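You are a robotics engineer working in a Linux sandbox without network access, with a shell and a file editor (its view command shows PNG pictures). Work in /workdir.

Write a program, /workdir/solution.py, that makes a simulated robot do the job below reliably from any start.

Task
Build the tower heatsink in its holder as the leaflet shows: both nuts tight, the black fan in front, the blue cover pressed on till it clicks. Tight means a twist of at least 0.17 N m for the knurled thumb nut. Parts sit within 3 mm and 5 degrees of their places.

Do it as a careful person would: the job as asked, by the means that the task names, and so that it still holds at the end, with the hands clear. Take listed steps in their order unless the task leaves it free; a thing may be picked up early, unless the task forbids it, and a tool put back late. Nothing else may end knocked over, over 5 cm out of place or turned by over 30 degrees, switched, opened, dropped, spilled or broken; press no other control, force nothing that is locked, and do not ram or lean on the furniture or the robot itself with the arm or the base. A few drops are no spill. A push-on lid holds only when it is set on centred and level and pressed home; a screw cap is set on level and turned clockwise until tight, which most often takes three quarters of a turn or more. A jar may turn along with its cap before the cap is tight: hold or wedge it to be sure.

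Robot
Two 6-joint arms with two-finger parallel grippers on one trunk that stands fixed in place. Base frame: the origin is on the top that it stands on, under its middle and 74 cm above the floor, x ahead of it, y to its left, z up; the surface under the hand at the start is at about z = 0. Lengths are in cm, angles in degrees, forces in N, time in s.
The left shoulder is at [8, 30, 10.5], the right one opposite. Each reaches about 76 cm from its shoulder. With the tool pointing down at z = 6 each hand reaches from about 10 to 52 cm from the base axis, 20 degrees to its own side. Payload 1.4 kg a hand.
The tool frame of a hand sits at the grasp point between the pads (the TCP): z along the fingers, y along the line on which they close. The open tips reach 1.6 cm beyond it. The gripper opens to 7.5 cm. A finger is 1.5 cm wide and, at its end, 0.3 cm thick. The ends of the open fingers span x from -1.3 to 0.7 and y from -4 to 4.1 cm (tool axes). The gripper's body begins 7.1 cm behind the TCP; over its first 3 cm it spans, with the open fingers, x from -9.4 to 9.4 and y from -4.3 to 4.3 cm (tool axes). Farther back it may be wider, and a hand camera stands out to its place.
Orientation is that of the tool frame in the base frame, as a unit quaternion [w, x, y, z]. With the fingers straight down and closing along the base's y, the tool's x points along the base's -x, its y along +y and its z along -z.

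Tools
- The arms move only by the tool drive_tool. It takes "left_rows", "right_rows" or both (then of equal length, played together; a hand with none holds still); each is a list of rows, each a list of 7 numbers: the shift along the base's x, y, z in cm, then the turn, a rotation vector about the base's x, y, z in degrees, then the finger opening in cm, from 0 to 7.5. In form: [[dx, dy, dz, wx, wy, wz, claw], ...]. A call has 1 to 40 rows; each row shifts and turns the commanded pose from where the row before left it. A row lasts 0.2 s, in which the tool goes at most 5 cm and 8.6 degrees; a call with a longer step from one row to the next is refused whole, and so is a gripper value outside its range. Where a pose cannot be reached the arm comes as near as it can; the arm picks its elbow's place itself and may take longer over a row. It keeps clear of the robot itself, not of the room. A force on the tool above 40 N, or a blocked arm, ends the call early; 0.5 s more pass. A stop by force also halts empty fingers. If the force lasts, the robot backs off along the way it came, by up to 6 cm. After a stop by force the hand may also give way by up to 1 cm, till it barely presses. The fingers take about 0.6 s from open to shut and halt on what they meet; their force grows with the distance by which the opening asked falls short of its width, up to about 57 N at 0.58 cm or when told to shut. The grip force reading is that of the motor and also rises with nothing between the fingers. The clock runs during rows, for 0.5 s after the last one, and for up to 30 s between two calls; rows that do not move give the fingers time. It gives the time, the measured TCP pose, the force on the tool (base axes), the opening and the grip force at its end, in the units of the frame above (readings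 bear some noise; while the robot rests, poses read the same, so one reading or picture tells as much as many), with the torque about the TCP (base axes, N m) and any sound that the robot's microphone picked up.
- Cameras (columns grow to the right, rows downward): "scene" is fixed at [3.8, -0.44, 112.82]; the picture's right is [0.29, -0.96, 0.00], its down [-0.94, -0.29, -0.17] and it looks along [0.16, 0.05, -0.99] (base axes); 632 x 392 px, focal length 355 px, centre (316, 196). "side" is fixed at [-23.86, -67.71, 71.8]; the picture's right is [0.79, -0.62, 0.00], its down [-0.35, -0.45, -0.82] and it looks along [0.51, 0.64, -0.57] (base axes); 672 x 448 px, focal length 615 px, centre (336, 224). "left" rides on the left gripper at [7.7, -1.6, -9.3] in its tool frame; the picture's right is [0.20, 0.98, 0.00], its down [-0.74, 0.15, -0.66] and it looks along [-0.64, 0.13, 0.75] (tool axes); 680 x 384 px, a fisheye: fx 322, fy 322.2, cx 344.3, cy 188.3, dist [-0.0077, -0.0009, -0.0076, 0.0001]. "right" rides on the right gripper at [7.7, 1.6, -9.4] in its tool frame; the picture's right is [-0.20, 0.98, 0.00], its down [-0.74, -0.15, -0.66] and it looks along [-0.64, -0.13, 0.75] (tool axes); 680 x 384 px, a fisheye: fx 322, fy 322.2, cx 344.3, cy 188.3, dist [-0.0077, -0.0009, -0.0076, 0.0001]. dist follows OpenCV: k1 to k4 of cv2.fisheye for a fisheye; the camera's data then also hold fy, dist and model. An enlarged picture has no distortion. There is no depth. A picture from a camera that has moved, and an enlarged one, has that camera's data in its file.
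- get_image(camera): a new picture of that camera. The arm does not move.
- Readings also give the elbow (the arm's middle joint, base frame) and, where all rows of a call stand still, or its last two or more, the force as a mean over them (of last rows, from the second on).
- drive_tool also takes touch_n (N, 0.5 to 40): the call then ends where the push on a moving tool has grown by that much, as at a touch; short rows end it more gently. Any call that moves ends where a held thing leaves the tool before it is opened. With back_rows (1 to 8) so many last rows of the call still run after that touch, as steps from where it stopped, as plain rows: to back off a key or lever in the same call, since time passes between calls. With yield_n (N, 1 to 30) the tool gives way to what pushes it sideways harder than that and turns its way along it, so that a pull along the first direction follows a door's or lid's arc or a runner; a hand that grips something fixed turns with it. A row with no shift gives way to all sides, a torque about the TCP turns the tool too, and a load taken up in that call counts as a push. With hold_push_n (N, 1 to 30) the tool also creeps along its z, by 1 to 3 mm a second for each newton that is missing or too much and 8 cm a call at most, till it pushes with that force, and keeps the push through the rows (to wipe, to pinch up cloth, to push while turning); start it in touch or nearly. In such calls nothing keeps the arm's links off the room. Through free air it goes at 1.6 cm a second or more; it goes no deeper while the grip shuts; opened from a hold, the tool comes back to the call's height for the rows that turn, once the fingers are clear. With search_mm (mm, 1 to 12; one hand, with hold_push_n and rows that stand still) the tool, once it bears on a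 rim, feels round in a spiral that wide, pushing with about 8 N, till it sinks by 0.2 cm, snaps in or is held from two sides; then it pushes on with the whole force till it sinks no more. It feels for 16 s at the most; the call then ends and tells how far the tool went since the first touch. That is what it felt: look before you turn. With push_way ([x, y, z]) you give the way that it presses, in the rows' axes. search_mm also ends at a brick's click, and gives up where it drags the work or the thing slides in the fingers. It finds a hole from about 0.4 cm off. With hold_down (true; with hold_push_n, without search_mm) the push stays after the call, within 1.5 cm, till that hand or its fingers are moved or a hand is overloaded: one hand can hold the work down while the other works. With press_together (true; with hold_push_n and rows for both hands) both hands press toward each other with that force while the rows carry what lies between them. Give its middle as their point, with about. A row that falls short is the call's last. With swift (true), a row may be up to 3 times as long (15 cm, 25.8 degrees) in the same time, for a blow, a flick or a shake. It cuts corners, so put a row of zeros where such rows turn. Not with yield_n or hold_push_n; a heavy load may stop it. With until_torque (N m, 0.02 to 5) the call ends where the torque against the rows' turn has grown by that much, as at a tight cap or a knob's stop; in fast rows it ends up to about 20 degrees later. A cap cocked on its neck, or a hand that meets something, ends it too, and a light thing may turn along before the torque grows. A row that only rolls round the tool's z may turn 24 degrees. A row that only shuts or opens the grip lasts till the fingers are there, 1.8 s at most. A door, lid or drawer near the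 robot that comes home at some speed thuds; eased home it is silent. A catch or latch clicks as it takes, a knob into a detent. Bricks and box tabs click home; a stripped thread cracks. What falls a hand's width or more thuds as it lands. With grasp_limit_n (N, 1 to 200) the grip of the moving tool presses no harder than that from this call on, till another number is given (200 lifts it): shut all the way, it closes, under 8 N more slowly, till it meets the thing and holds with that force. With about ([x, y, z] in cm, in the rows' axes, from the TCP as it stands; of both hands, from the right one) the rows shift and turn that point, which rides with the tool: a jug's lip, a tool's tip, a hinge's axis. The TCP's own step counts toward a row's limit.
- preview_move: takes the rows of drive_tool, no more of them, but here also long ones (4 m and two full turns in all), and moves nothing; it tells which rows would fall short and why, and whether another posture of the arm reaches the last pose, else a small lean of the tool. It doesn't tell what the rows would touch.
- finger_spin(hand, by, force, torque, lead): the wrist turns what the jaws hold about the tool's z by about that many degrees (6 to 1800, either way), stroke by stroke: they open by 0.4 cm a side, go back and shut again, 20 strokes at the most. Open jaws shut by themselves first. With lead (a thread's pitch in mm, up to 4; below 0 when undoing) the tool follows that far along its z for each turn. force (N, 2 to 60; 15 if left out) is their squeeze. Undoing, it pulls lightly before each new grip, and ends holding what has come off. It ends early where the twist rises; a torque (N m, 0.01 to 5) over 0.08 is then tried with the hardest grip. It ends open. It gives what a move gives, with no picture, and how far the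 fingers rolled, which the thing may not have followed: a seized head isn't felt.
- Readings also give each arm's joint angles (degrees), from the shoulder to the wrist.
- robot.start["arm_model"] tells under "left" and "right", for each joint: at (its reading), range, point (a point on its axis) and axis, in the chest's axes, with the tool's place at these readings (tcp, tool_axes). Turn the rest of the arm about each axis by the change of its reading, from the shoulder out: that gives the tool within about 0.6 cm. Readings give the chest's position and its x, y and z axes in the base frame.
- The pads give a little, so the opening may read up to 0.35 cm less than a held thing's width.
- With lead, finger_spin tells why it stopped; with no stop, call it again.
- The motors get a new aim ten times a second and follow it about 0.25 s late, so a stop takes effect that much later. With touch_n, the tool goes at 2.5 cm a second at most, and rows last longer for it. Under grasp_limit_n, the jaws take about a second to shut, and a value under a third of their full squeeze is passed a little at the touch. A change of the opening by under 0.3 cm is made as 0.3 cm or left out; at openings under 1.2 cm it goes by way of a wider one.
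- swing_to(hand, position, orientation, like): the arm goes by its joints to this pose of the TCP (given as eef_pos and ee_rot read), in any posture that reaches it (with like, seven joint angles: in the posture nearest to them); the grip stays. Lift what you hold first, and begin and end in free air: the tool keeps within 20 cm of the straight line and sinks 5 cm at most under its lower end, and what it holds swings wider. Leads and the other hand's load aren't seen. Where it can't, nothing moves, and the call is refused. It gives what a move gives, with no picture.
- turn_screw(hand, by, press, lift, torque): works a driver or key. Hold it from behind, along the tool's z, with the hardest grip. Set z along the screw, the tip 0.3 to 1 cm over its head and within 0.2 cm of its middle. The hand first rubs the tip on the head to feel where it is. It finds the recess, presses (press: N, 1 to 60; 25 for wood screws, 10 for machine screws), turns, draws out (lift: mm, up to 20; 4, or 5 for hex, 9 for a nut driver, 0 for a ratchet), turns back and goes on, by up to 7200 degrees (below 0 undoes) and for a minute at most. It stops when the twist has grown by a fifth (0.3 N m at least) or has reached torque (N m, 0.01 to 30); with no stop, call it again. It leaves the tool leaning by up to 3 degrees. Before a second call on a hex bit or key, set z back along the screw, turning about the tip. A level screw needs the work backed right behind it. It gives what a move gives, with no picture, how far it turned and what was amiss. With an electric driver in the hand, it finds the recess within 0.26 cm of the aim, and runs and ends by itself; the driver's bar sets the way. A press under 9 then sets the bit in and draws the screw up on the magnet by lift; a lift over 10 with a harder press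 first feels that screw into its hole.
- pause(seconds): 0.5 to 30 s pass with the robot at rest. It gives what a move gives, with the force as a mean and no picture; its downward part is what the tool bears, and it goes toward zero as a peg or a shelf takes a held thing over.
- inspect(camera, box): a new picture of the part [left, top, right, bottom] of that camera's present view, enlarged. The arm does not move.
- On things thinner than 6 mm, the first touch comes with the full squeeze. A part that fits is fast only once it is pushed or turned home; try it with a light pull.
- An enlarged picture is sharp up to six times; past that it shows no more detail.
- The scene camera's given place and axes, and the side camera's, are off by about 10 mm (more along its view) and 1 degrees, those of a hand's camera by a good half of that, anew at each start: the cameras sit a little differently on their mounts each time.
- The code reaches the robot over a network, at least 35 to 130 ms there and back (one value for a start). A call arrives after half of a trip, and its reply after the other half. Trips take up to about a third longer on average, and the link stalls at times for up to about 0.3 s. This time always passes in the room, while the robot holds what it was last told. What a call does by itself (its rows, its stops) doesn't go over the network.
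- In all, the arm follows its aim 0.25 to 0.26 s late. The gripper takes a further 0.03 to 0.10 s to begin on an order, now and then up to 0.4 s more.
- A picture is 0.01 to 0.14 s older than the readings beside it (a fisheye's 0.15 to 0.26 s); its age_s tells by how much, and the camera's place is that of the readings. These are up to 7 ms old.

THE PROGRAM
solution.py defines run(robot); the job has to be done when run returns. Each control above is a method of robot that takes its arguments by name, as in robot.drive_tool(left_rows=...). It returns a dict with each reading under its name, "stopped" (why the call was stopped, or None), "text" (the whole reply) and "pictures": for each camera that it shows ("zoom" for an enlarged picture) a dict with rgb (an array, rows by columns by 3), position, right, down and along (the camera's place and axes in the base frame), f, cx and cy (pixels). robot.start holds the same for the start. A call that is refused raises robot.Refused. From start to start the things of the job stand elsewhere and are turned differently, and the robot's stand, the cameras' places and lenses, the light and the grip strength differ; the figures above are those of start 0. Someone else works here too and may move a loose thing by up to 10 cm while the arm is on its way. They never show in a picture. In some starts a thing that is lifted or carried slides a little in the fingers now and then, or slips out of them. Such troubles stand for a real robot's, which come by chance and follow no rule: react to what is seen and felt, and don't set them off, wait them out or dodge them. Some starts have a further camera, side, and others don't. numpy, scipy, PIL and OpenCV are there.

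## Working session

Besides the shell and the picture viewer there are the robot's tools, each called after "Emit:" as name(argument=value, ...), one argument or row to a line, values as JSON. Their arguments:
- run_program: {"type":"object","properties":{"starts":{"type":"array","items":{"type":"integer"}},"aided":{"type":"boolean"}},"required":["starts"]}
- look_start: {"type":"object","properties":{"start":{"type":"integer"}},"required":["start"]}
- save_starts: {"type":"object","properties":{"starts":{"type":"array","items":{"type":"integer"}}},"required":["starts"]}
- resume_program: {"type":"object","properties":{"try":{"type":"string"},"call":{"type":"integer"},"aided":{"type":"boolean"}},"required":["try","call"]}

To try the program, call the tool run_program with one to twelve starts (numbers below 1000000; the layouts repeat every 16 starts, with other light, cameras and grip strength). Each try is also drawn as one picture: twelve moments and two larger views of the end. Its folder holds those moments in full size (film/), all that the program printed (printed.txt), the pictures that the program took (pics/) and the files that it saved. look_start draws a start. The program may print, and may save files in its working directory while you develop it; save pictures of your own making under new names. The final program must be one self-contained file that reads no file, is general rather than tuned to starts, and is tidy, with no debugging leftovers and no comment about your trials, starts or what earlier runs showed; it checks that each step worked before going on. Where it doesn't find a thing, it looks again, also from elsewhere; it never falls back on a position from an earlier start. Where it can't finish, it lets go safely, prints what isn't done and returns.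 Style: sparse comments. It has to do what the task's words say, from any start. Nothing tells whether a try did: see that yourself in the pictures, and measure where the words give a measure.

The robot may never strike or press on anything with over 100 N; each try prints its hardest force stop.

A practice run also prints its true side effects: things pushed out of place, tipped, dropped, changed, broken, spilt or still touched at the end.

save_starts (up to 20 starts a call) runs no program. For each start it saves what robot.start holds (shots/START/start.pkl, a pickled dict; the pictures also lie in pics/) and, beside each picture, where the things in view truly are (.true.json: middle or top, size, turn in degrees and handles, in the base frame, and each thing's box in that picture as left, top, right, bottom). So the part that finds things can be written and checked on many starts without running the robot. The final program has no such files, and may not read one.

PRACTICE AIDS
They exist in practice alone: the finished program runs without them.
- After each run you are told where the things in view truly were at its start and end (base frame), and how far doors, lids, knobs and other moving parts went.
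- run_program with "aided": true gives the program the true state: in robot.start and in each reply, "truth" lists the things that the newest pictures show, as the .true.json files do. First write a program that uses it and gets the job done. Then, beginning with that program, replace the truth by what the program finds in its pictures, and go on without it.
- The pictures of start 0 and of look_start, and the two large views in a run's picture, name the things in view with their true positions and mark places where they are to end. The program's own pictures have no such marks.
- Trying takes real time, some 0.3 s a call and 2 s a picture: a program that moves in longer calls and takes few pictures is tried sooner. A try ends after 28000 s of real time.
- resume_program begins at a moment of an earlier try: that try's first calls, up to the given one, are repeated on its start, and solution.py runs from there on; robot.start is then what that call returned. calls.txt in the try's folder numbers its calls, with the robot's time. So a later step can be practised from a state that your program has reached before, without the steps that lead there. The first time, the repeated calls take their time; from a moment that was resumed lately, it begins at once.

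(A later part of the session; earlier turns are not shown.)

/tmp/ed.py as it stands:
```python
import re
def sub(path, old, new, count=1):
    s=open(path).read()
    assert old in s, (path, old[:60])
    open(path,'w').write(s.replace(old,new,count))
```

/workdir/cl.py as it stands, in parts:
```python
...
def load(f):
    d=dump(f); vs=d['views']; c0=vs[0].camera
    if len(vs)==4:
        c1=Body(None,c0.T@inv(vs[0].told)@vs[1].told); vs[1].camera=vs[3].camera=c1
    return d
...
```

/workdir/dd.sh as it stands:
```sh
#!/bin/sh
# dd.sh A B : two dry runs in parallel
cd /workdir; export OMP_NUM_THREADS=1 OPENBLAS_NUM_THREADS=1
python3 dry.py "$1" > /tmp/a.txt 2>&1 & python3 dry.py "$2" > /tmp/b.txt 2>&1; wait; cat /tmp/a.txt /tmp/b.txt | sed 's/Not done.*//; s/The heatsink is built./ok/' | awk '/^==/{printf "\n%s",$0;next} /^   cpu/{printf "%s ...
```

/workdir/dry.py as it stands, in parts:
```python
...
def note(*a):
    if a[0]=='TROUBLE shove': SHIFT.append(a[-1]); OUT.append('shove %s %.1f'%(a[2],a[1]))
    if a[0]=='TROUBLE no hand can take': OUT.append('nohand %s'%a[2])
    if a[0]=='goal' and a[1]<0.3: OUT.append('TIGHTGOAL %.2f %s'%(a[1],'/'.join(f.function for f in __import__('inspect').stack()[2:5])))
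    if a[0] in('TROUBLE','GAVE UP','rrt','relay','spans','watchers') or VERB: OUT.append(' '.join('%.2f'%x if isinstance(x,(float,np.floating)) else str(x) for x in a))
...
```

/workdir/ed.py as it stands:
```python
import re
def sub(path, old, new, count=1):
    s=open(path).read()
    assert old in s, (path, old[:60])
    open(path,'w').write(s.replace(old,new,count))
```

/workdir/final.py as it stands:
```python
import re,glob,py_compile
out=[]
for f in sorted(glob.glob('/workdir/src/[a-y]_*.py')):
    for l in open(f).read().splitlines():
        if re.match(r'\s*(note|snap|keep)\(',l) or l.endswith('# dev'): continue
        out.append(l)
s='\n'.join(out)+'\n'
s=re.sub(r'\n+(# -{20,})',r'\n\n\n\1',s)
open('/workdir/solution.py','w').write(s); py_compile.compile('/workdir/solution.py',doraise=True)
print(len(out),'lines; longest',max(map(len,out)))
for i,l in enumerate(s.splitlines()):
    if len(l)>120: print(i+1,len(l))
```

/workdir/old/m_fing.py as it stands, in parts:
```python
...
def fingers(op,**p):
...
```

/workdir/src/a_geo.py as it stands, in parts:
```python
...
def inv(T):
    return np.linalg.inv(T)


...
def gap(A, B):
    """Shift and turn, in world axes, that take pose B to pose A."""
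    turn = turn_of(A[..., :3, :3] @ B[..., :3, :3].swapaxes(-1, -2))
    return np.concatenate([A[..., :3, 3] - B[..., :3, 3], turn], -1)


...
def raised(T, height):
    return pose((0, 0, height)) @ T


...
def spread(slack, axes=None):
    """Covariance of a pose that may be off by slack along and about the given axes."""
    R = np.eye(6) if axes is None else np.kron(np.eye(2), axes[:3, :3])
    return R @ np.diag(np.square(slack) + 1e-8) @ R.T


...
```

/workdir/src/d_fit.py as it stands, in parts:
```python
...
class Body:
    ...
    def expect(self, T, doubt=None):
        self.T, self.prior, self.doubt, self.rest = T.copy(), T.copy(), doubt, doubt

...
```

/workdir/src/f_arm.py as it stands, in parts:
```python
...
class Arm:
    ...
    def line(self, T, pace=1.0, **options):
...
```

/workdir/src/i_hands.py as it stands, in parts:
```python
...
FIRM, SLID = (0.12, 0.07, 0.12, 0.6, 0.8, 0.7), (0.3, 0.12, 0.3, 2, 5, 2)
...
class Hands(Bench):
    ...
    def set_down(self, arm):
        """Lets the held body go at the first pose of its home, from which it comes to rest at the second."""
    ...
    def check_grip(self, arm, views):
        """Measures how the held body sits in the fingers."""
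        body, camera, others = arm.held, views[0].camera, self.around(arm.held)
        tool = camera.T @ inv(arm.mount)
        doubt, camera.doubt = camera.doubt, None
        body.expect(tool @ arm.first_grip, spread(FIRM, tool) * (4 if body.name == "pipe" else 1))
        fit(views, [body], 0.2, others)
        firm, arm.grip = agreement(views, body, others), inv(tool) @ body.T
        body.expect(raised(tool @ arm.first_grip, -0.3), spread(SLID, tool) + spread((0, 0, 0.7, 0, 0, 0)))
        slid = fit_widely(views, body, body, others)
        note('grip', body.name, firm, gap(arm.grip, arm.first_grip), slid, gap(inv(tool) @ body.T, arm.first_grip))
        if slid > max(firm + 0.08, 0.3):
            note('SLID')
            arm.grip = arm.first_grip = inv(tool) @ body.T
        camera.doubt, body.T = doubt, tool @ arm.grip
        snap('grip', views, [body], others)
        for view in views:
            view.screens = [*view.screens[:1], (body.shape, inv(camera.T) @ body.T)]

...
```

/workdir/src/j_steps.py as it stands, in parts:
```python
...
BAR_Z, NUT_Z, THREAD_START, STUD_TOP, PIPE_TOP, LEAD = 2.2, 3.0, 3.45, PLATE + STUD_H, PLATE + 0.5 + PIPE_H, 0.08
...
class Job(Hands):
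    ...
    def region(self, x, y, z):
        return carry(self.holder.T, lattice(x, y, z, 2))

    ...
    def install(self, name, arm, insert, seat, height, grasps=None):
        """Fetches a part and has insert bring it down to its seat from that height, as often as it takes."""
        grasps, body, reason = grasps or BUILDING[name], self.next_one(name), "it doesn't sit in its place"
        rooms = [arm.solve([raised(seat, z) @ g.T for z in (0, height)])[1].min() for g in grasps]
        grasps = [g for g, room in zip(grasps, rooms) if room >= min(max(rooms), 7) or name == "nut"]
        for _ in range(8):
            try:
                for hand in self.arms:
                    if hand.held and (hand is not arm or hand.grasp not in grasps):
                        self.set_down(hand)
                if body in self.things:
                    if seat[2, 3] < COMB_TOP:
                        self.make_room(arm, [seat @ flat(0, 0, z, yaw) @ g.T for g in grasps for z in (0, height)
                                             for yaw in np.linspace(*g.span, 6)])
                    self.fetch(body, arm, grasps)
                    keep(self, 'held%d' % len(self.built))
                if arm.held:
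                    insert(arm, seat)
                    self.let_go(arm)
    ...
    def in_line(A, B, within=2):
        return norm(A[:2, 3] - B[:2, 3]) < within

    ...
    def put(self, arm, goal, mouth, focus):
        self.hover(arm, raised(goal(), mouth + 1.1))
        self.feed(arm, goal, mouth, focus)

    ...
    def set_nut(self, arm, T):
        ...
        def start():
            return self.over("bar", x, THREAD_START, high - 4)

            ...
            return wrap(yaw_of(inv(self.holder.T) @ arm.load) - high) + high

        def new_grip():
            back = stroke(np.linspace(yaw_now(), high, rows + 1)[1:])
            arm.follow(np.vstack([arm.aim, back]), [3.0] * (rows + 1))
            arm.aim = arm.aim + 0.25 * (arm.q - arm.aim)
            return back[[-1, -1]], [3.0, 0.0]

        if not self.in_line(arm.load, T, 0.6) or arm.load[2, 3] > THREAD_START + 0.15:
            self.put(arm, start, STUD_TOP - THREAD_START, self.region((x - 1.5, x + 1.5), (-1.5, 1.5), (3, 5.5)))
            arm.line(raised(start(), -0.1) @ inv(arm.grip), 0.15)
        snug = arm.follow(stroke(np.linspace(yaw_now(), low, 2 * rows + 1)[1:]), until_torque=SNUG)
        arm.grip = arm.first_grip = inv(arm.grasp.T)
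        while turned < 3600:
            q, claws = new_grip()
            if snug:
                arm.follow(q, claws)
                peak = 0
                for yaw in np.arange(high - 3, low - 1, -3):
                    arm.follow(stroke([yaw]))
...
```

```bash
cd /workdir; cat src/f_arm*; cat src/d_fit*
```

```text
# ---------------------------------------------------------------- an arm

class Trouble(Exception):
    """A step can't go on as planned."""


class Dropped(Trouble):
    """The held part has left the fingers."""


class Lost(Exception):
    """There is no use in trying again."""


# How far an arm may be off its readings: joint zeros, sag, foot, tool, and a part that holds only nearby.
ERRORS = np.r_[2, 1.5, 1.5, 3, 3, 3, 0.7, 0.7, 0.7, 2.5, 2.5, 0.15, 0.5, 0.7, 1.5,
               0.1, 0.1, 0.1, 0.15, 0.15, 0.15, 0.06, 0.06, 0.06, 0.15, 0.15, 0.15]
NEARBY = slice(21, 27)
MOUNT = (0.45, 0.45, 0.9, 0.4, 0.4, 0.4)
JITTER = spread((0.03, 0.03, 0.03, 0.1, 0.1, 0.1))
OPEN, ROOM = 7.5, 3.0
FOLDED, SWEEP = np.array([-10, 100, 76]), np.array([1.5, 1.5, 1, 0.6, 0.5, 0.4])


class Arm:
    """Moves a hand in the room's frame, and learns from its camera how the readings differ from the truth."""

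    def __init__(self, robot, side, obstacles, stand):
        self.robot, self.side, self.obstacles, self.stand = robot, side, obstacles, stand
        self.chain = Chain(robot.start, side)
        self.errors, self.doubt = np.zeros(len(ERRORS)), np.diag(ERRORS ** 2)
        self.claw, self.other, self.snapped = OPEN, None, False
        self.held = self.grasp = self.grip = self.first_grip = None
        self.take_in(robot.start)
        self.learnt_at = self.aim = self.q
        self.mount = inv(self.read) @ View(robot.start["pictures"][side]).told

    def take_in(self, reply):
        w, *v = reply[self.side + "_ee_rot"]
        self.read = pose(reply[self.side + "_eef_pos"], Rotation.from_quat([*v, w]).as_rotvec(degrees=True))
        self.q = self.chain.solve(self.read[None], np.array(reply[self.side + "_joint angles"])[JOINTS])[0][0]
        self.opening = reply[self.side + "_opening"]
        self.torque = np.array(reply[self.side + "_ft_torque"])
        self.force = np.array(reply.get(self.side + "_mean force", reply[self.side + "_wrist_force"]))  # dev

    # -------- the model

    def model(self, q):
        """True tool poses for motor angles, their slopes against the errors, and the joints' places."""
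        T, points, axes = self.chain.forward(np.add(q, self.errors[:6]))
        n, tcp, R = len(T), T[:, None, :3, 3], T[:, :3, :3]
        joints = np.concatenate([np.radians(np.cross(axes, tcp - points)), axes], 2).swapaxes(1, 2)
        weight = (np.cross(carry(T, [(-3, 0, -9)]) - points, -Z) * axes).sum(2) / [1, 30, 30, 15, 1, 1]
        foot, tool = np.tile(np.eye(6), (n, 1, 1)), np.zeros((n, 6, 6))
        foot[:, :3, 3:] = np.radians(np.cross(np.eye(3), tcp - points[:, :1])).swapaxes(1, 2)
        tool[:, :3, :3] = tool[:, 3:, 3:] = R
        slopes = np.concatenate([joints, (joints * weight[:, None])[:, :, 1:4], foot, tool,
                                 np.broadcast_to(np.eye(6), (n, 6, 6))], 2)
        return nudge(T, slopes[:, :, 6:] @ self.errors[6:]), slopes, points + self.errors[9:12]

    @property
    def T(self):
        return self.model(self.q)[0][0]

    @property
    def load(self):
        return self.T @ self.grip

    def solve(self, T, seed=None):
        """Motor angles for true poses, and the degrees they keep from their limits (below 0: out of reach)."""
        T = np.reshape(T, (-1, 4, 4))
        q = self.chain.guess(T) if seed is None else np.broadcast_to(seed, (len(T), 6))
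        for _ in range(3):
            rest = self.model(q)[1][:, :, 6:] @ self.errors[6:]
            q, reached = self.chain.solve(nudge(T, -rest), q + self.errors[:6])
            q = q - self.errors[:6]
        return q, np.where(reached, self.chain.room(q), -99)

    # -------- the camera

    def fit_mount(self):
        """Finds where the camera truly sits, from the fingers at two openings."""
        camera, shots = Body(None, self.mount, spread(MOUNT, self.mount)), []
        for opening in (OPEN, 2.5):
            self.jaws(opening)
            view = View(self.robot.get_image(camera=self.side)["pictures"][self.side], camera)
            shots.append(([view], Body(make_fingers(round(self.opening, 2)), np.eye(4))))
        self.jaws(OPEN)
        share = fit_widely(*shots[0], camera, reach=0.5)
        camera.expect(camera.T, camera.rest + spread((0.05, 0.05, 0.05, 0.1, 0.1, 0.1)))
        fit(*shots[1][:1], [shots[1][1]], 0.15)
        if min(share, agreement(*shots[1])) < 0.55:
            return False
        self.mount = camera.T
        return True

    def camera(self):
        fade = np.exp(-norm(self.q - self.learnt_at) / 40)
        self.learnt_at = self.q
        self.errors[NEARBY] *= fade
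        self.doubt[NEARBY] *= fade
        self.doubt[:, NEARBY] *= fade
        self.doubt[NEARBY, NEARBY] += np.diag(ERRORS[NEARBY] ** 2) * (1 - fade ** 2)
        (T,), (slopes,), _ = self.model(self.q)
        A = lever(T[:3, :3] @ self.mount[:3, 3])
        self.slopes = A @ slopes
        return Body(None, T @ self.mount, self.slopes @ self.doubt @ self.slopes.T + A @ JITTER @ A.T)

    def learn(self, camera):
        gain = self.doubt @ self.slopes.T @ np.linalg.inv(camera.doubt)
        self.errors += gain @ gap(camera.T, camera.prior)
        self.doubt -= gain @ (camera.doubt - camera.rest) @ gain.T

    def look(self):
        view = View(self.robot.get_image(camera=self.side)["pictures"][self.side])
        view.camera, view.screens = self.camera(), [(make_fingers(round(self.opening, 1)), inv(self.mount))]
        return [view]

    def zoom(self, views, points):
        """Adds an enlarged view of the points."""
        wide = views[0]
        u = np.clip(wide.project(points), 0, wide.size)
        half = np.clip(np.ptp(u, axis=0).max() / 2 + 12, 70, wide.size[1] / 2)
        middle = np.clip((u.min(0) + u.max(0)) / 2, half, wide.size - half)
        box = [int(v) for v in (*(middle - half), *(middle + half))]
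        views.append(View(self.robot.inspect(camera=self.side, box=box)["pictures"]["zoom"], wide.camera))
        views[-1].screens = wide.screens

    # -------- keeping clear

    def balls(self, q, opening=None):
        T, _, points = self.model(q)
        balls = hand_balls(round(self.opening if opening is None else opening, 1), round(self.mount[1, 3], 1))
        if self.held:
            balls = np.vstack([balls, carry(self.grip, self.held.shape.skin) @ np.eye(3, 4)])
        links = [points[:, k] + share * (points[:, k + 1] - points[:, k])
                 for k, shares in ((3, (1,)), (2, (1, 0.75, 0.5, 0.25)), (1, (1, 0.75, 0.5))) for share in shares]
        radii = np.r_[balls[:, 3], 4.5, 4.5, 5, 6, 6, 5, 5, 5]
        return np.concatenate([carry(T, balls[:, :3]), np.stack(links, 1)], 1), radii

    def outline(self):
        (T,), _, (points,) = self.model(self.q)
        shape = Shape(2.0)
        for a, b in itertools.pairwise([*points[1:4], points[5], *carry(T, [(-3, 0, -10), (11, 0, -11)])]):
            shape.rod(a, b, 3.5)
        shape.rod(*carry(T, [(-4, 0, -12), (-2, 0, -1)]), 6)
        along = unit(points[3] - points[2])
        shape.rod(points[2] - 4 * along, points[2] + 9 * along, 6)
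        return shape.done()

    def clearance(self, q, opening=None, spare=(), other=True):
        """For each posture, the distance of the arm and its load from all else, up to 3 cm."""
        P, radii = self.balls(q, opening)
        gaps = [norm(P[:, :-8] - P[:, k, None]) - radii[:-8] - radii[k] for k in (-3, -2, -1)]
        P, radii = P[:, :-2], radii[:-2]
        gaps += [body.gaps(P, radii) for body in self.obstacles() if body is not self.held and body not in spare]
        if other:
            (centres,), sizes = self.other.balls(self.other.q)
            keep = (sizes > 0) | (np.arange(len(sizes)) % 6 == 0)
            gaps += [norm(P - centre) - radii - size - 1 for centre, size in zip(centres[keep], sizes[keep])
                     if norm(P[:, 0] - centre).min() < 25 or size > 4]
        return np.minimum(np.min([g.min(1) for g in gaps], 0), 3)

    def allows(self, q, opening):
        """Asks the robot whether it would go to a posture; it refuses those that come too near to itself."""
        row = [*gap(self.chain.forward(q)[0][0], self.read).round(3).tolist(), float(opening)]
        return "no clear posture" not in self.robot.preview_move(**{self.side + "_rows": [row]})["text"]

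    def between(self, a, b, pace):
        """Postures from a to b, at most pace cm and twice as many degrees apart."""
        steps = np.diff(self.chain.forward(np.linspace(a, b, 9))[0], axis=0)
        length = max(norm(steps[:, :3, 3]).max(), np.degrees(norm(steps[:, :3, :3]).max()) / 2)
        return np.linspace(a, b, int(8 * length / pace) + 2)[1:]

    def way_out(self, q):
        """A posture near q that has more room, on a way that is no tighter than q itself."""
        T, start = self.model(q)[0][0], self.clearance(q)[0]
        if start > 1.8:
            return q
        ways = unit([-T[:3, 2], *(way for way in lattice((-1, 1), (-1, 1), (0, 2), 3) if way.any())])
        far, room = self.solve([pose(9 * way) @ T for way in ways], q)
        postures = np.linspace(q, np.where(room[:, None] > -99, far, q), 19, axis=1)
        clear = self.clearance(postures.reshape(-1, 6)).reshape(len(ways), -1)
        clear = np.minimum(clear, self.chain.room(postures) + start)
        dip = np.minimum(np.minimum.accumulate(clear, 1) - min(start, 1.0), 0)
        merit = np.minimum(clear, 2.3) + 6 * dip - 0.03 * np.arange(19)
        return postures.reshape(-1, 6)[merit.argmax()]

    def route(self, start, goal, margin=2.2):
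        """Postures on a free way between two others; near its ends the way may be as tight as they are."""
        places, slack = self.model([start, goal])[0], self.clearance([start, goal])

        def blocked(q):
            away = np.stack([gap(self.model(q)[0], T) for T in places], 1)
            need = 0.75 * slack - 0.1 + 0.1 * margin * (norm(away[..., :3]) + norm(away[..., 3:]) / 6)
            return (self.clearance(q) < np.minimum(need.min(1), margin)).any()

        def free(a, b):
            q = self.between(a, b, 1.2)
            return not any(blocked(q[k::4]) for k in range(min(len(q), 4)))

        def fold(q, share=1.0):
            return q + share * np.r_[0, FOLDED - q[1:4], 0, 0]

        def nearest(tree, q):
            return min(tree, key=lambda path: norm((path[-1] - q) * SWEEP))

        def straighten(path):
            k = next(k for k in range(len(path) - 1, 0, -1) if k == 1 or free(path[0], path[k]))
            return [path[k]] + (straighten(path[k:]) if k + 1 < len(path) else [])

        if free(start, goal):
            return [goal]
        for stop in (fold(q, k) for k in (0.1, 0.2, 0.4, 0.7) for q in ((start + goal) / 2, start, goal)):
            if free(stop, goal) and free(start, stop):
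                return [stop, goal]
        trees, chance = ([[start]], [[goal]]), np.random.default_rng(0)
        for k, order in itertools.product(range(100), SIDES):
            here, there = trees[::order]
            target = fold(here[0][0], chance.random()) + chance.normal(size=6) * 20
            path = nearest(here, target)
            aside = path[-1] + unit(target - path[-1]) * chance.uniform(5, 20) * (k > 0)
            for stop in (aside, fold(aside, 0.3), fold(aside)):
                if self.chain.room(stop) < min(ROOM, self.chain.room(path[-1])) or not free(path[-1], stop):
                    break
                path, rest = [*path, stop], nearest(there, stop)
                here.append(path)
                if free(stop, rest[-1]):
                    note('rrt', k, margin)
                    return straighten((path + rest[::-1])[::order])
        if margin > 0.7:
            return self.route(start, goal, margin / 1.8)
        raise Trouble(f"the {self.side} arm finds no free way")

    # -------- moving

    def drive(self, steps, claws=None, **options):
        """Plays steps of the commanded pose; tells why they were stopped, if they were."""
        parts = np.maximum(norm(steps[:, :3]) / 4.9, norm(steps[:, 3:]) / 8.5).astype(int) + 1
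        rows = np.c_[steps / parts[:, None], np.broadcast_to(self.claw if claws is None else claws, len(steps))]
        rows = np.repeat(rows, parts, 0).tolist()
        for k in range(0, len(rows), 40):
            reply = self.robot.drive_tool(**{self.side + "_rows": rows[k:k + 40]}, **options)
            self.claw = rows[k:k + 40][-1][6]
            self.snapped |= "snap" in str(reply.get("heard"))
            self.take_in(reply)
            if self.held and self.opening < max(self.grasp.width - 1, 0.12):
                self.aim = self.q
                raise Dropped(f"the {self.held.name} slipped out of the fingers")
            if reply["stopped"] or "out of reach" in reply["text"]:
                return reply["stopped"] or "out of reach"
        return None

    def follow(self, q, claws=None, **options):
        T = self.chain.forward(np.vstack([self.aim, q, q[-1], q[-1]]))[0]
        claws = None if claws is None else np.r_[claws, claws[-1], claws[-1]]
        stopped = self.drive(gap(T[1:], T[:-1]).round(6), claws, **options)
        self.aim = self.q if stopped else q[-1]
        return stopped

    def travel(self, stops):
        """Moves through postures, the slower the tighter it is."""
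        q = np.vstack([self.between(a, b, 0.5) for a, b in zip([self.aim, *stops], stops)])
        clear = minimum_filter1d(self.clearance(q), 7)
        clock = np.cumsum(0.5 / np.clip(1.3 * clear, 0.6, 2.5 if self.held else 3.8))
        ticks = np.linspace(0, clock[-1], int(clock[-1]) + 2)[1:]
        if self.follow(np.transpose([np.interp(ticks, clock, angles) for angles in q.T])):
            raise Trouble(f"the {self.side} arm met something on its way")
        if abs(self.aim - self.q).max() > 3:
            self.jaws(self.claw)

    def swing(self, goal):
        direct = self.between(self.q, goal, 0.5)
        if len(direct) < 30 and self.clearance(direct).min() > min(*self.clearance([self.q, goal]), 1.5) - 0.1:
            return self.travel([goal])
        leave, enter = self.way_out(self.q), self.way_out(goal)
        stops = [leave, *self.route(leave, enter)]
        if self.clearance(goal)[0] > 1.0:
            return self.travel([*stops, goal])
        self.travel(stops)
        self.settle(self.model(enter)[0][0], 0.2, 2)
        return self.travel([goal])

    def go(self, T, within=0.15):
        (q,), (room,) = self.solve(T)
        if room < -1:
            raise Trouble(f"the {self.side} arm can't reach its goal")
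        note('goal', self.clearance(q, spare=[self.stand], other=False)[0])
        if self.clearance(q, spare=[self.stand], other=False)[0] < -0.6:
            raise Trouble(f"the {self.side} arm has no room at its goal")
        self.swing(q)
        self.settle(T, within)
        if norm(gap(T, self.T)[:3]) > within + 0.7:
            self.aim = self.q
            self.line(raised(self.T @ pose(-Z), 2))
            raise Trouble(f"the {self.side} arm is held up")

    def line(self, T, pace=1.0, **options):
        now = self.model(self.aim)[0][0]
        way = gap(T, now)
        count = int(max(norm(way[:3]), norm(way[3:]) / 3) / pace) + 1
        q, room = self.solve(nudge(now, np.linspace(0, way, count + 1)[1:]), self.q)
        if room.min() < -5:
            raise Trouble(f"the {self.side} arm can't reach its goal")
        return self.follow(q, **options)

    def settle(self, T, within=0.1, tries=5):
        """The arm comes to rest a little off its aim, by chance, so small misses are mended only in part."""
        if norm(gap(T, self.model(self.aim)[0][0])) > 0.03:
            self.line(T)
        before = np.inf
        for _ in range(tries):
            miss = gap(T, self.T) * [1, 1, 0.6, 0.12, 0.12, 0.12]
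            size = max(norm(miss[:3]), norm(miss[3:]))
            if size < within or size > max(0.8 * before, 0.22):
                return
            before = size
            self.aim = self.aim + np.clip(2.5 * size, 0.4, 0.9) * (self.q - self.aim)
            self.line(T)

    def alight(self, T, within=0.1):
        """Brings the load to T from above; the joints' friction then stays as it is on the way further down."""
        before = np.inf
        for k in range(4):
            if k:
                self.aim = self.aim + 0.7 * (self.q - self.aim)
            self.line(raised(T, 0.5) @ inv(self.grip), 0.3)
            self.line(T @ inv(self.grip), 0.2)
            size = norm(gap(T, self.load)[:3] * [1, 1, 0.6])
            if size < within or size > max(0.8 * before, 0.22):
                return
            before = size

    def jaws(self, opening, **options):
        self.drive(np.zeros((2, 6)), opening, **options)
# ---------------------------------------------------------------- fitting shapes to pictures

ON_TABLE = spread((3, 3, 0, 0, 0, 20))


class Body:
    """A shape or a camera at a pose; doubt is that pose's covariance, or None where it is taken as known."""

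    def __init__(self, shape, T, doubt=None):
        self.shape, self.score = shape, 0.0
        self.expect(T, doubt)

    def expect(self, T, doubt=None):
        self.T, self.prior, self.doubt, self.rest = T.copy(), T.copy(), doubt, doubt

    def corners(self):
        return carry(self.T, self.shape.frame)

    def middle(self):
        return self.corners().mean(0)

    def floor(self):
        return carry(self.T, self.shape.corners)[:, 2].min()

    def round_middle(self, doubt):
        """The pose's covariance for a doubt that holds at the body's middle."""
        A = lever(self.T[:3, 3] - self.middle())
        return A @ doubt @ A.T

    def gaps(self, centres, radii):
        """How far rows of balls keep from the body."""
        distance = self.shape.distance(carry(inv(self.T), centres).reshape(-1, 3), np.tile(radii + 3, len(centres)))
        return distance.reshape(len(centres), -1) - radii


class View:
    def __init__(self, picture, camera=None):
        self.picture = picture  # dev
        self.rgb = picture["rgb"]
        self.size = np.array(self.rgb.shape[1::-1])
        self.told = np.eye(4)
        axes = np.array([picture["right"], picture["down"], picture["along"]]).T
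        self.told[:3, :3] = Rotation.from_matrix(axes).as_matrix()
        self.told[:3, 3] = picture["position"]
        self.camera = camera or Body(None, self.told)
        self.f = np.array([picture["f"], picture.get("fy", picture["f"])])
        self.centre = np.array([picture["cx"], picture["cy"]])
        self.dist = picture["dist"] if picture.get("model") == "fisheye" else None
        self.screens = []
        self.tensors, self.paints = {}, {}

    def lens(self, Q):
        if self.dist is None:
            return Q[..., :2] / np.maximum(Q[..., 2:], 1e-3) * self.f + self.centre
        r = norm(Q[..., :2]) + 1e-9
        angle = np.arctan2(r, Q[..., 2])
        bent = angle * np.polyval([*self.dist[::-1], 1], np.minimum(angle, 1.25) ** 2)
        return Q[..., :2] * (bent / r)[..., None] * self.f + self.centre

    def project(self, P):
        return self.lens(carry(inv(self.camera.T), P))

    def pixels(self, point):
        """Pixels per cm at a point."""
        return self.f[0] / norm(point - self.camera.T[:3, 3])

    def covers(self, bodies):
        """Shapes and poses of the bodies and of all else that stands in the way of this view."""
        return [(b.shape, b.T) for b in bodies] + [(shape, self.camera.T @ T) for shape, T in self.screens]

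    def inside(self, u, margin=3):
        ok = ((u > margin) & (u < self.size - margin)).all(-1)
        return ok if self.dist is None else ok & (norm(u - self.centre) < 1.03 * self.f[0])

    def sample(self, image, u):
        grid = np.clip(u - 0.5, -9, 9999).astype(np.float32).reshape(len(u), -1, 2)
        out = cv2.remap(image, grid, None, cv2.INTER_LINEAR, borderMode=cv2.BORDER_CONSTANT)
        return out.reshape(u.shape[:-1] + image.shape[2:])

    def tensor(self, blur):
        if blur not in self.tensors:
            image = cv2.GaussianBlur(self.rgb.astype(np.float32), (0, 0), blur)
            gx, gy = (cv2.Scharr(image, -1, *order, scale=np.hypot(blur, 0.8) / 13) for order in ((1, 0), (0, 1)))
            self.tensors[blur] = np.dstack([(gx * gx).sum(2), (gx * gy).sum(2), (gy * gy).sum(2)])
        return self.tensors[blur]

    def contrast(self, u, normal, blur):
        """Height of the colour step across the given normals."""
        J = self.sample(self.tensor(blur), u)
        nx, ny = normal[..., 0], normal[..., 1]
        along = J[..., 0] * nx * nx + 2 * J[..., 1] * nx * ny + J[..., 2] * ny * ny
        return np.sqrt(np.maximum(along - 3 * (J[..., 0] + J[..., 2] - along), 0))


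class Trace:
    """The lines of a body that one view shows."""

    def __init__(self, view, body, others=()):
        self.view, self.body = view, body
        eye = view.camera.T[:3, 3]
        P, tangent, weight = body.shape.edges(carry(inv(body.T), eye))
        world = carry(body.T, P)
        keep = np.flatnonzero((weight > 0) & view.inside(view.project(world)))
        screens = [(b.shape, b.T, -0.012) for b in {body, *others}]
        screens += [(shape, view.camera.T @ T, 0.08) for shape, T in view.screens]
        for shape, T, grow in screens:
            if len(keep):
                keep = keep[~shape.hides(carry(inv(T), eye), carry(inv(T), world[keep]), grow)]
        self.index, self.P, self.tangent, self.weight = keep, P[keep], tangent[keep], weight[keep]
        self.place()

    def place(self):
        self.world = carry(self.body.T, self.P)
        self.u = self.view.project(self.world)
        step = self.view.project(carry(self.body.T, self.P + 0.01 * self.tangent)) - self.u
        self.normal = unit(step[:, ::-1] * [1, -1])

    def search(self, reach):
        """Finds the picture's edges within reach pixels of each point."""
        blur = 0.8 if reach < 7 else 1.5 if reach < 16 else 2.5
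        offsets = np.linspace(-reach - 1, reach + 1, 2 * min(int(2 * reach) + 2, 24) + 1)
        c = self.view.contrast(self.u[:, None] + offsets[:, None] * self.normal[:, None], self.normal[:, None], blur)
        left, mid, right = c[:, :-2], c[:, 1:-1], c[:, 2:]
        peak = (mid > left) & (mid >= right) & (mid > 6)
        shift = 0.5 * (left - right) / np.minimum(left - 2 * mid + right, -1e-6)
        self.found = offsets[1:-1] + np.clip(shift, -1, 1) * (offsets[1] - offsets[0])
        self.strength = peak * mid ** 2 / (mid ** 2 + 20 ** 2)
        self.step = peak * mid
        self.u0, self.normal0 = self.u, self.normal

    def match(self, width):
        """Each point's signed distance from its best edge, and how much it counts."""
        miss = self.found - ((self.u - self.u0) * self.normal0).sum(1)[:, None]
        near = 1 / (1 + (miss / width) ** 2) ** 2
        best = np.arange(len(miss)), (near * self.strength * np.sqrt(self.step)).argmax(1)
        return miss[best], (near * self.strength)[best]

    def slopes(self):
        """Pixels across each line per cm that its point moves."""
        moved = self.view.project(self.world[:, None] + 0.01 * np.eye(3)) - self.u[:, None]
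        return (moved * self.normal0[:, None]).sum(2) / 0.01


def fit(views, bodies, reach=0.4, others=()):
    """Moves doubtful bodies and cameras till the lines lie on the pictures' edges; rest is the doubt that is left."""
    movers = [b for b in dict.fromkeys([*bodies, *(v.camera for v in views)]) if b.doubt is not None]
    slots, n = {b: slice(6 * k, 6 * k + 6) for k, b in enumerate(movers)}, 6 * len(movers)
    stiff = np.zeros((n, n))
    for b in movers:
        stiff[slots[b], slots[b]] = np.linalg.inv(b.doubt)
    for shrink in (1, 0.6, 0.35, 0.2, 0.1, 0):
        traces = [Trace(v, b, [*bodies, *others]) for v in views for b in bodies if v.camera in slots or b in slots]
        traces = [t for t in traces if len(t.P) >= 8]
        for t in traces:
            t.reach = max(reach * shrink * t.view.pixels(t.world.mean(0)), 2.5)
            t.search(t.reach)
        for share in (0.8, 0.6, 0.45, 0.4):
            H, g = stiff.copy(), stiff @ np.concatenate([gap(b.prior, b.T) for b in movers])
            for t in traces:
                miss, weight = t.match(t.reach * share)
                slopes, J = t.slopes(), np.zeros((len(miss), n))
                for b, sign in ((t.body, 1), (t.view.camera, -1)):
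                    if b in slots:
                        J[:, slots[b]] = sign * np.c_[slopes, np.radians(np.cross(t.world - b.T[:3, 3], slopes))]
                weight = weight * t.weight / t.reach ** 2
                H += (J.T * weight) @ J
                g += J.T @ (weight * miss)
            step = np.linalg.solve(H, g)
            for b in movers:
                b.T = nudge(b.T, step[slots[b]])
            for t in traces:
                t.place()
    rest = np.linalg.inv(H)
    for b in movers:
        b.rest = rest[slots[b], slots[b]]


def agreement(views, body, others=()):
    """The share of a body's visible lines that lie on edges."""
    traces = [t for t in (Trace(v, body, others) for v in views) if len(t.P) >= 8]
    for t in traces:
        t.search(3)
    return sum(t.weight @ t.match(1.5)[1] for t in traces) / (sum(t.weight.sum() for t in traces) + 5)


def fit_widely(views, body, mover, others=(), reach=0.3):
    """Like fit, for one body or camera that may lie too far off its prior; returns the agreement."""
    tries = np.random.default_rng(0).multivariate_normal(np.zeros(6), mover.doubt, 2000)
    poses, scores = nudge(mover.prior, tries), 0.0
    mover.T = mover.prior.copy()
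    for t in (Trace(v, body, others) for v in views):
        if len(t.P) >= 8:
            some = slice(None, None, len(t.P) // 100 + 1)
            moved = carry(poses, t.P[some]) if mover is body else carry(mover.T @ inv(poses), t.world[some])
            blur = int(np.clip(0.1 * t.view.pixels(t.world.mean(0)), 2, 5))
            c = t.view.contrast(t.view.project(moved), t.normal[some], blur)
            scores = scores + (c ** 2 / (c ** 2 + 20 ** 2)) @ t.weight[some]
    results = []
    for T in [mover.prior, *poses[np.argsort(-np.atleast_1d(scores))[:4]]]:
        mover.T = T.copy()
        fit(views, [body], reach, others)
        off = gap(mover.T, mover.prior)
        share = agreement(views, body, others)
        results.append((share - 0.002 * off @ np.linalg.solve(mover.doubt, off), share, mover.T, mover.rest))
    _, share, mover.T, mover.rest = max(results, key=lambda r: r[0])
    return share
```

```bash
cd /workdir; cp -r src old/src_072; python3 - <<'E'
exec(open('/workdir/ed.py').read())
sub('src/i_hands.py','''        body.expect(raised(tool @ arm.first_grip, -0.3), spread(SLID, tool) + spread((0, 0, 0.7, 0, 0, 0)))
''','''        # A nut is too small to show its tilt.
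        loose = SLID[:3] + FIRM[3:] if body.name == "nut" else SLID
        body.expect(raised(tool @ arm.first_grip, -0.3), spread(loose, tool) + spread((0, 0, 0.7, 0, 0, 0)))
''')
sub('src/j_steps.py','''        if not self.in_line(arm.load, T, 0.6) or arm.load[2, 3] > THREAD_START + 0.15:
            self.put(arm, start, STUD_TOP - THREAD_START, self.region((x - 1.5, x + 1.5), (-1.5, 1.5), (3, 5.5)))
            arm.line(raised(start(), -0.1) @ inv(arm.grip), 0.15)
''','''        for _ in range(3):
            if self.in_line(arm.load, T, 0.6) and arm.load[2, 3] < THREAD_START + 0.12:
                break
            self.put(arm, start, STUD_TOP - THREAD_START, self.region((x - 1.5, x + 1.5), (-1.5, 1.5), (3, 5.5)))
            arm.line(raised(start(), -0.1) @ inv(arm.grip), 0.15)
            note('nut on', gap(arm.load, start()), arm.force)
''')
sub('src/j_steps.py','''                for hand in self.arms:
                    if hand.held and (hand is not arm or hand.grasp not in grasps):
                        self.set_down(hand)
''','''                # A nut that didn't get onto its stud may sit askew in the fingers.
                for hand in [a for a in self.arms if a.held]:
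                    if hand is not arm or hand.grasp not in grasps or (name == "nut" and hand.load[2, 3] > STUD_TOP + 0.3):
                        self.set_down(hand)
''')
E
grep -n "STUD_H\|PLATE\b" src/c_parts.py | head; cat /tmp/g.py; awk 'length>120 && !/note\(/' src/*.py
```

```text
5:PLATE, COMB_TOP, PITCH, STUD_X, LEG_Y = 0.8, 4.8, 1.5, 4.2, 2.9
6:PIPE_R, PIPE_H, RACK_PLATE, RACK_PITCH = 0.395, 12.5, 0.7, 4.0
7:PACK_H, NUT_H, NUT_R, STUD_H, FAN_X = 2.0, 1.25, 1.08, 3.1, 3.34
13:    s.box((-7.5, 7.5), (-7, 7), (0.1, PLATE), (0.12, 0.12))
14:    s.outline([(-7.2, -3, PLATE), (-6.1, -3, PLATE), (-6.1, 3, PLATE), (-7.2, 3, PLATE)], weight=1.5)
18:            s.circle((i * 6.8, j * 6.3, PLATE + 0.17), 0.335)
20:                s.box((j * a, j * b), (i * 2.195, i * 3.34), (PLATE, COMB_TOP), bevel, weight=0.5)
21:        s.box((-2.575, 2.575), (i * 3.34, i * 4), (PLATE, COMB_TOP), bevel, weight=0.5)
22:        s.box((i * 5.23, i * 5.79), (-1.1, 1.1), (PLATE, 1.37), (0.21, 0.21), weight=0.5)
23:        s.box((-2, 2), (i * 1.835, i * 2.4), (PLATE, 1.2), (0.21, 0.21), weight=0.3)
CK=('070_start68','held6')
def GO(j):
    arm=j.right; x=-STUD_X; low,high=arm.grasp.span
    start=lambda:j.over("bar",x,THREAD_START,high-4)
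    for n in range(6):
        try:
            j.put(arm,start,STUD_TOP-THREAD_START,j.region((x-1.5,x+1.5),(-1.5,1.5),(3,5.5)))
            arm.line(raised(start(),-0.1)@inv(arm.grip),.15); arm.look(); note('IN',gap(arm.load,start()),truly(j,arm.held))
            arm.line(raised(start(),1.5)@inv(arm.grip),.15); arm.look(); note('UP',gap(arm.load,start()),truly(j,arm.held))
        except Trouble as e: note('TROUBLE',e)
                    if hand is not arm or hand.grasp not in grasps or (name == "nut" and hand.load[2, 3] > STUD_TOP + 0.3):
```

```bash
cd /workdir; sed -i 's/hand.load\[2, 3\] > STUD_TOP + 0.3)/hand.load[2, 3] > STUD_TOP)/' src/j_steps.py; awk 'length>120 && !/note\(/' src/*.py; PAT='TROUBLE|GAVE|TIGHT|LIMIT|Error' ./dd.sh "[0,1]" "[2,3]" | grep -v "rrt\|fan f2/line/lower 0.15" | tail -30; python3 final.py; python3 lint.py; wc solution.py
```

```text
== 0 ok   cpu 49 rows 3279 relays ['bar', 'pack', 'white', 'cover'] spans [64, 56]
     TIGHTGOAL 0.28 hover/put/set_pipe
     TIGHT pack f2/travel/swing -0.26 [('wall', -0.26, -9)]
     TIGHT pack f2/line/<genexpr> -0.26 [('wall', -0.26, -9)]
     TIGHT pack f2/line/pick -0.26 [('wall', -0.26, -9)]
     TIGHT pack f2/travel/swing 0.01 [('wall', 0.01, -85)]
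== 1 ok   cpu 50 rows 3231 relays ['base', 'bar', 'black', 'pack', 'white'] spans [52, 56]
     TIGHTGOAL 0.28 hover/put/set_pipe
     TIGHT pack f2/travel/swing -0.90 [('wall', -0.9, -9)]
     TIGHT pack f2/line/<genexpr> -0.90 [('wall', -0.9, -9)]
     TIGHT pack f2/line/pick -0.90 [('wall', -0.9, -9)]
     TIGHT pack f2/travel/swing -0.62 [('wall', -0.62, -85)]
== 2 ok   cpu 50 rows 3473 relays ['bar', 'pack', 'pack', 'white', 'cover'] spans [68, 68]
     TIGHTGOAL 0.28 hover/put/set_pipe
== 3 ok   cpu 43 rows 3136 relays ['bar', 'black', 'cover'] spans [54, 56]
     TIGHTGOAL 0.28 hover/put/set_pipe
2467 lines; longest 120
unused def run
undefined set()
  2474  15072 121007 solution.py
```

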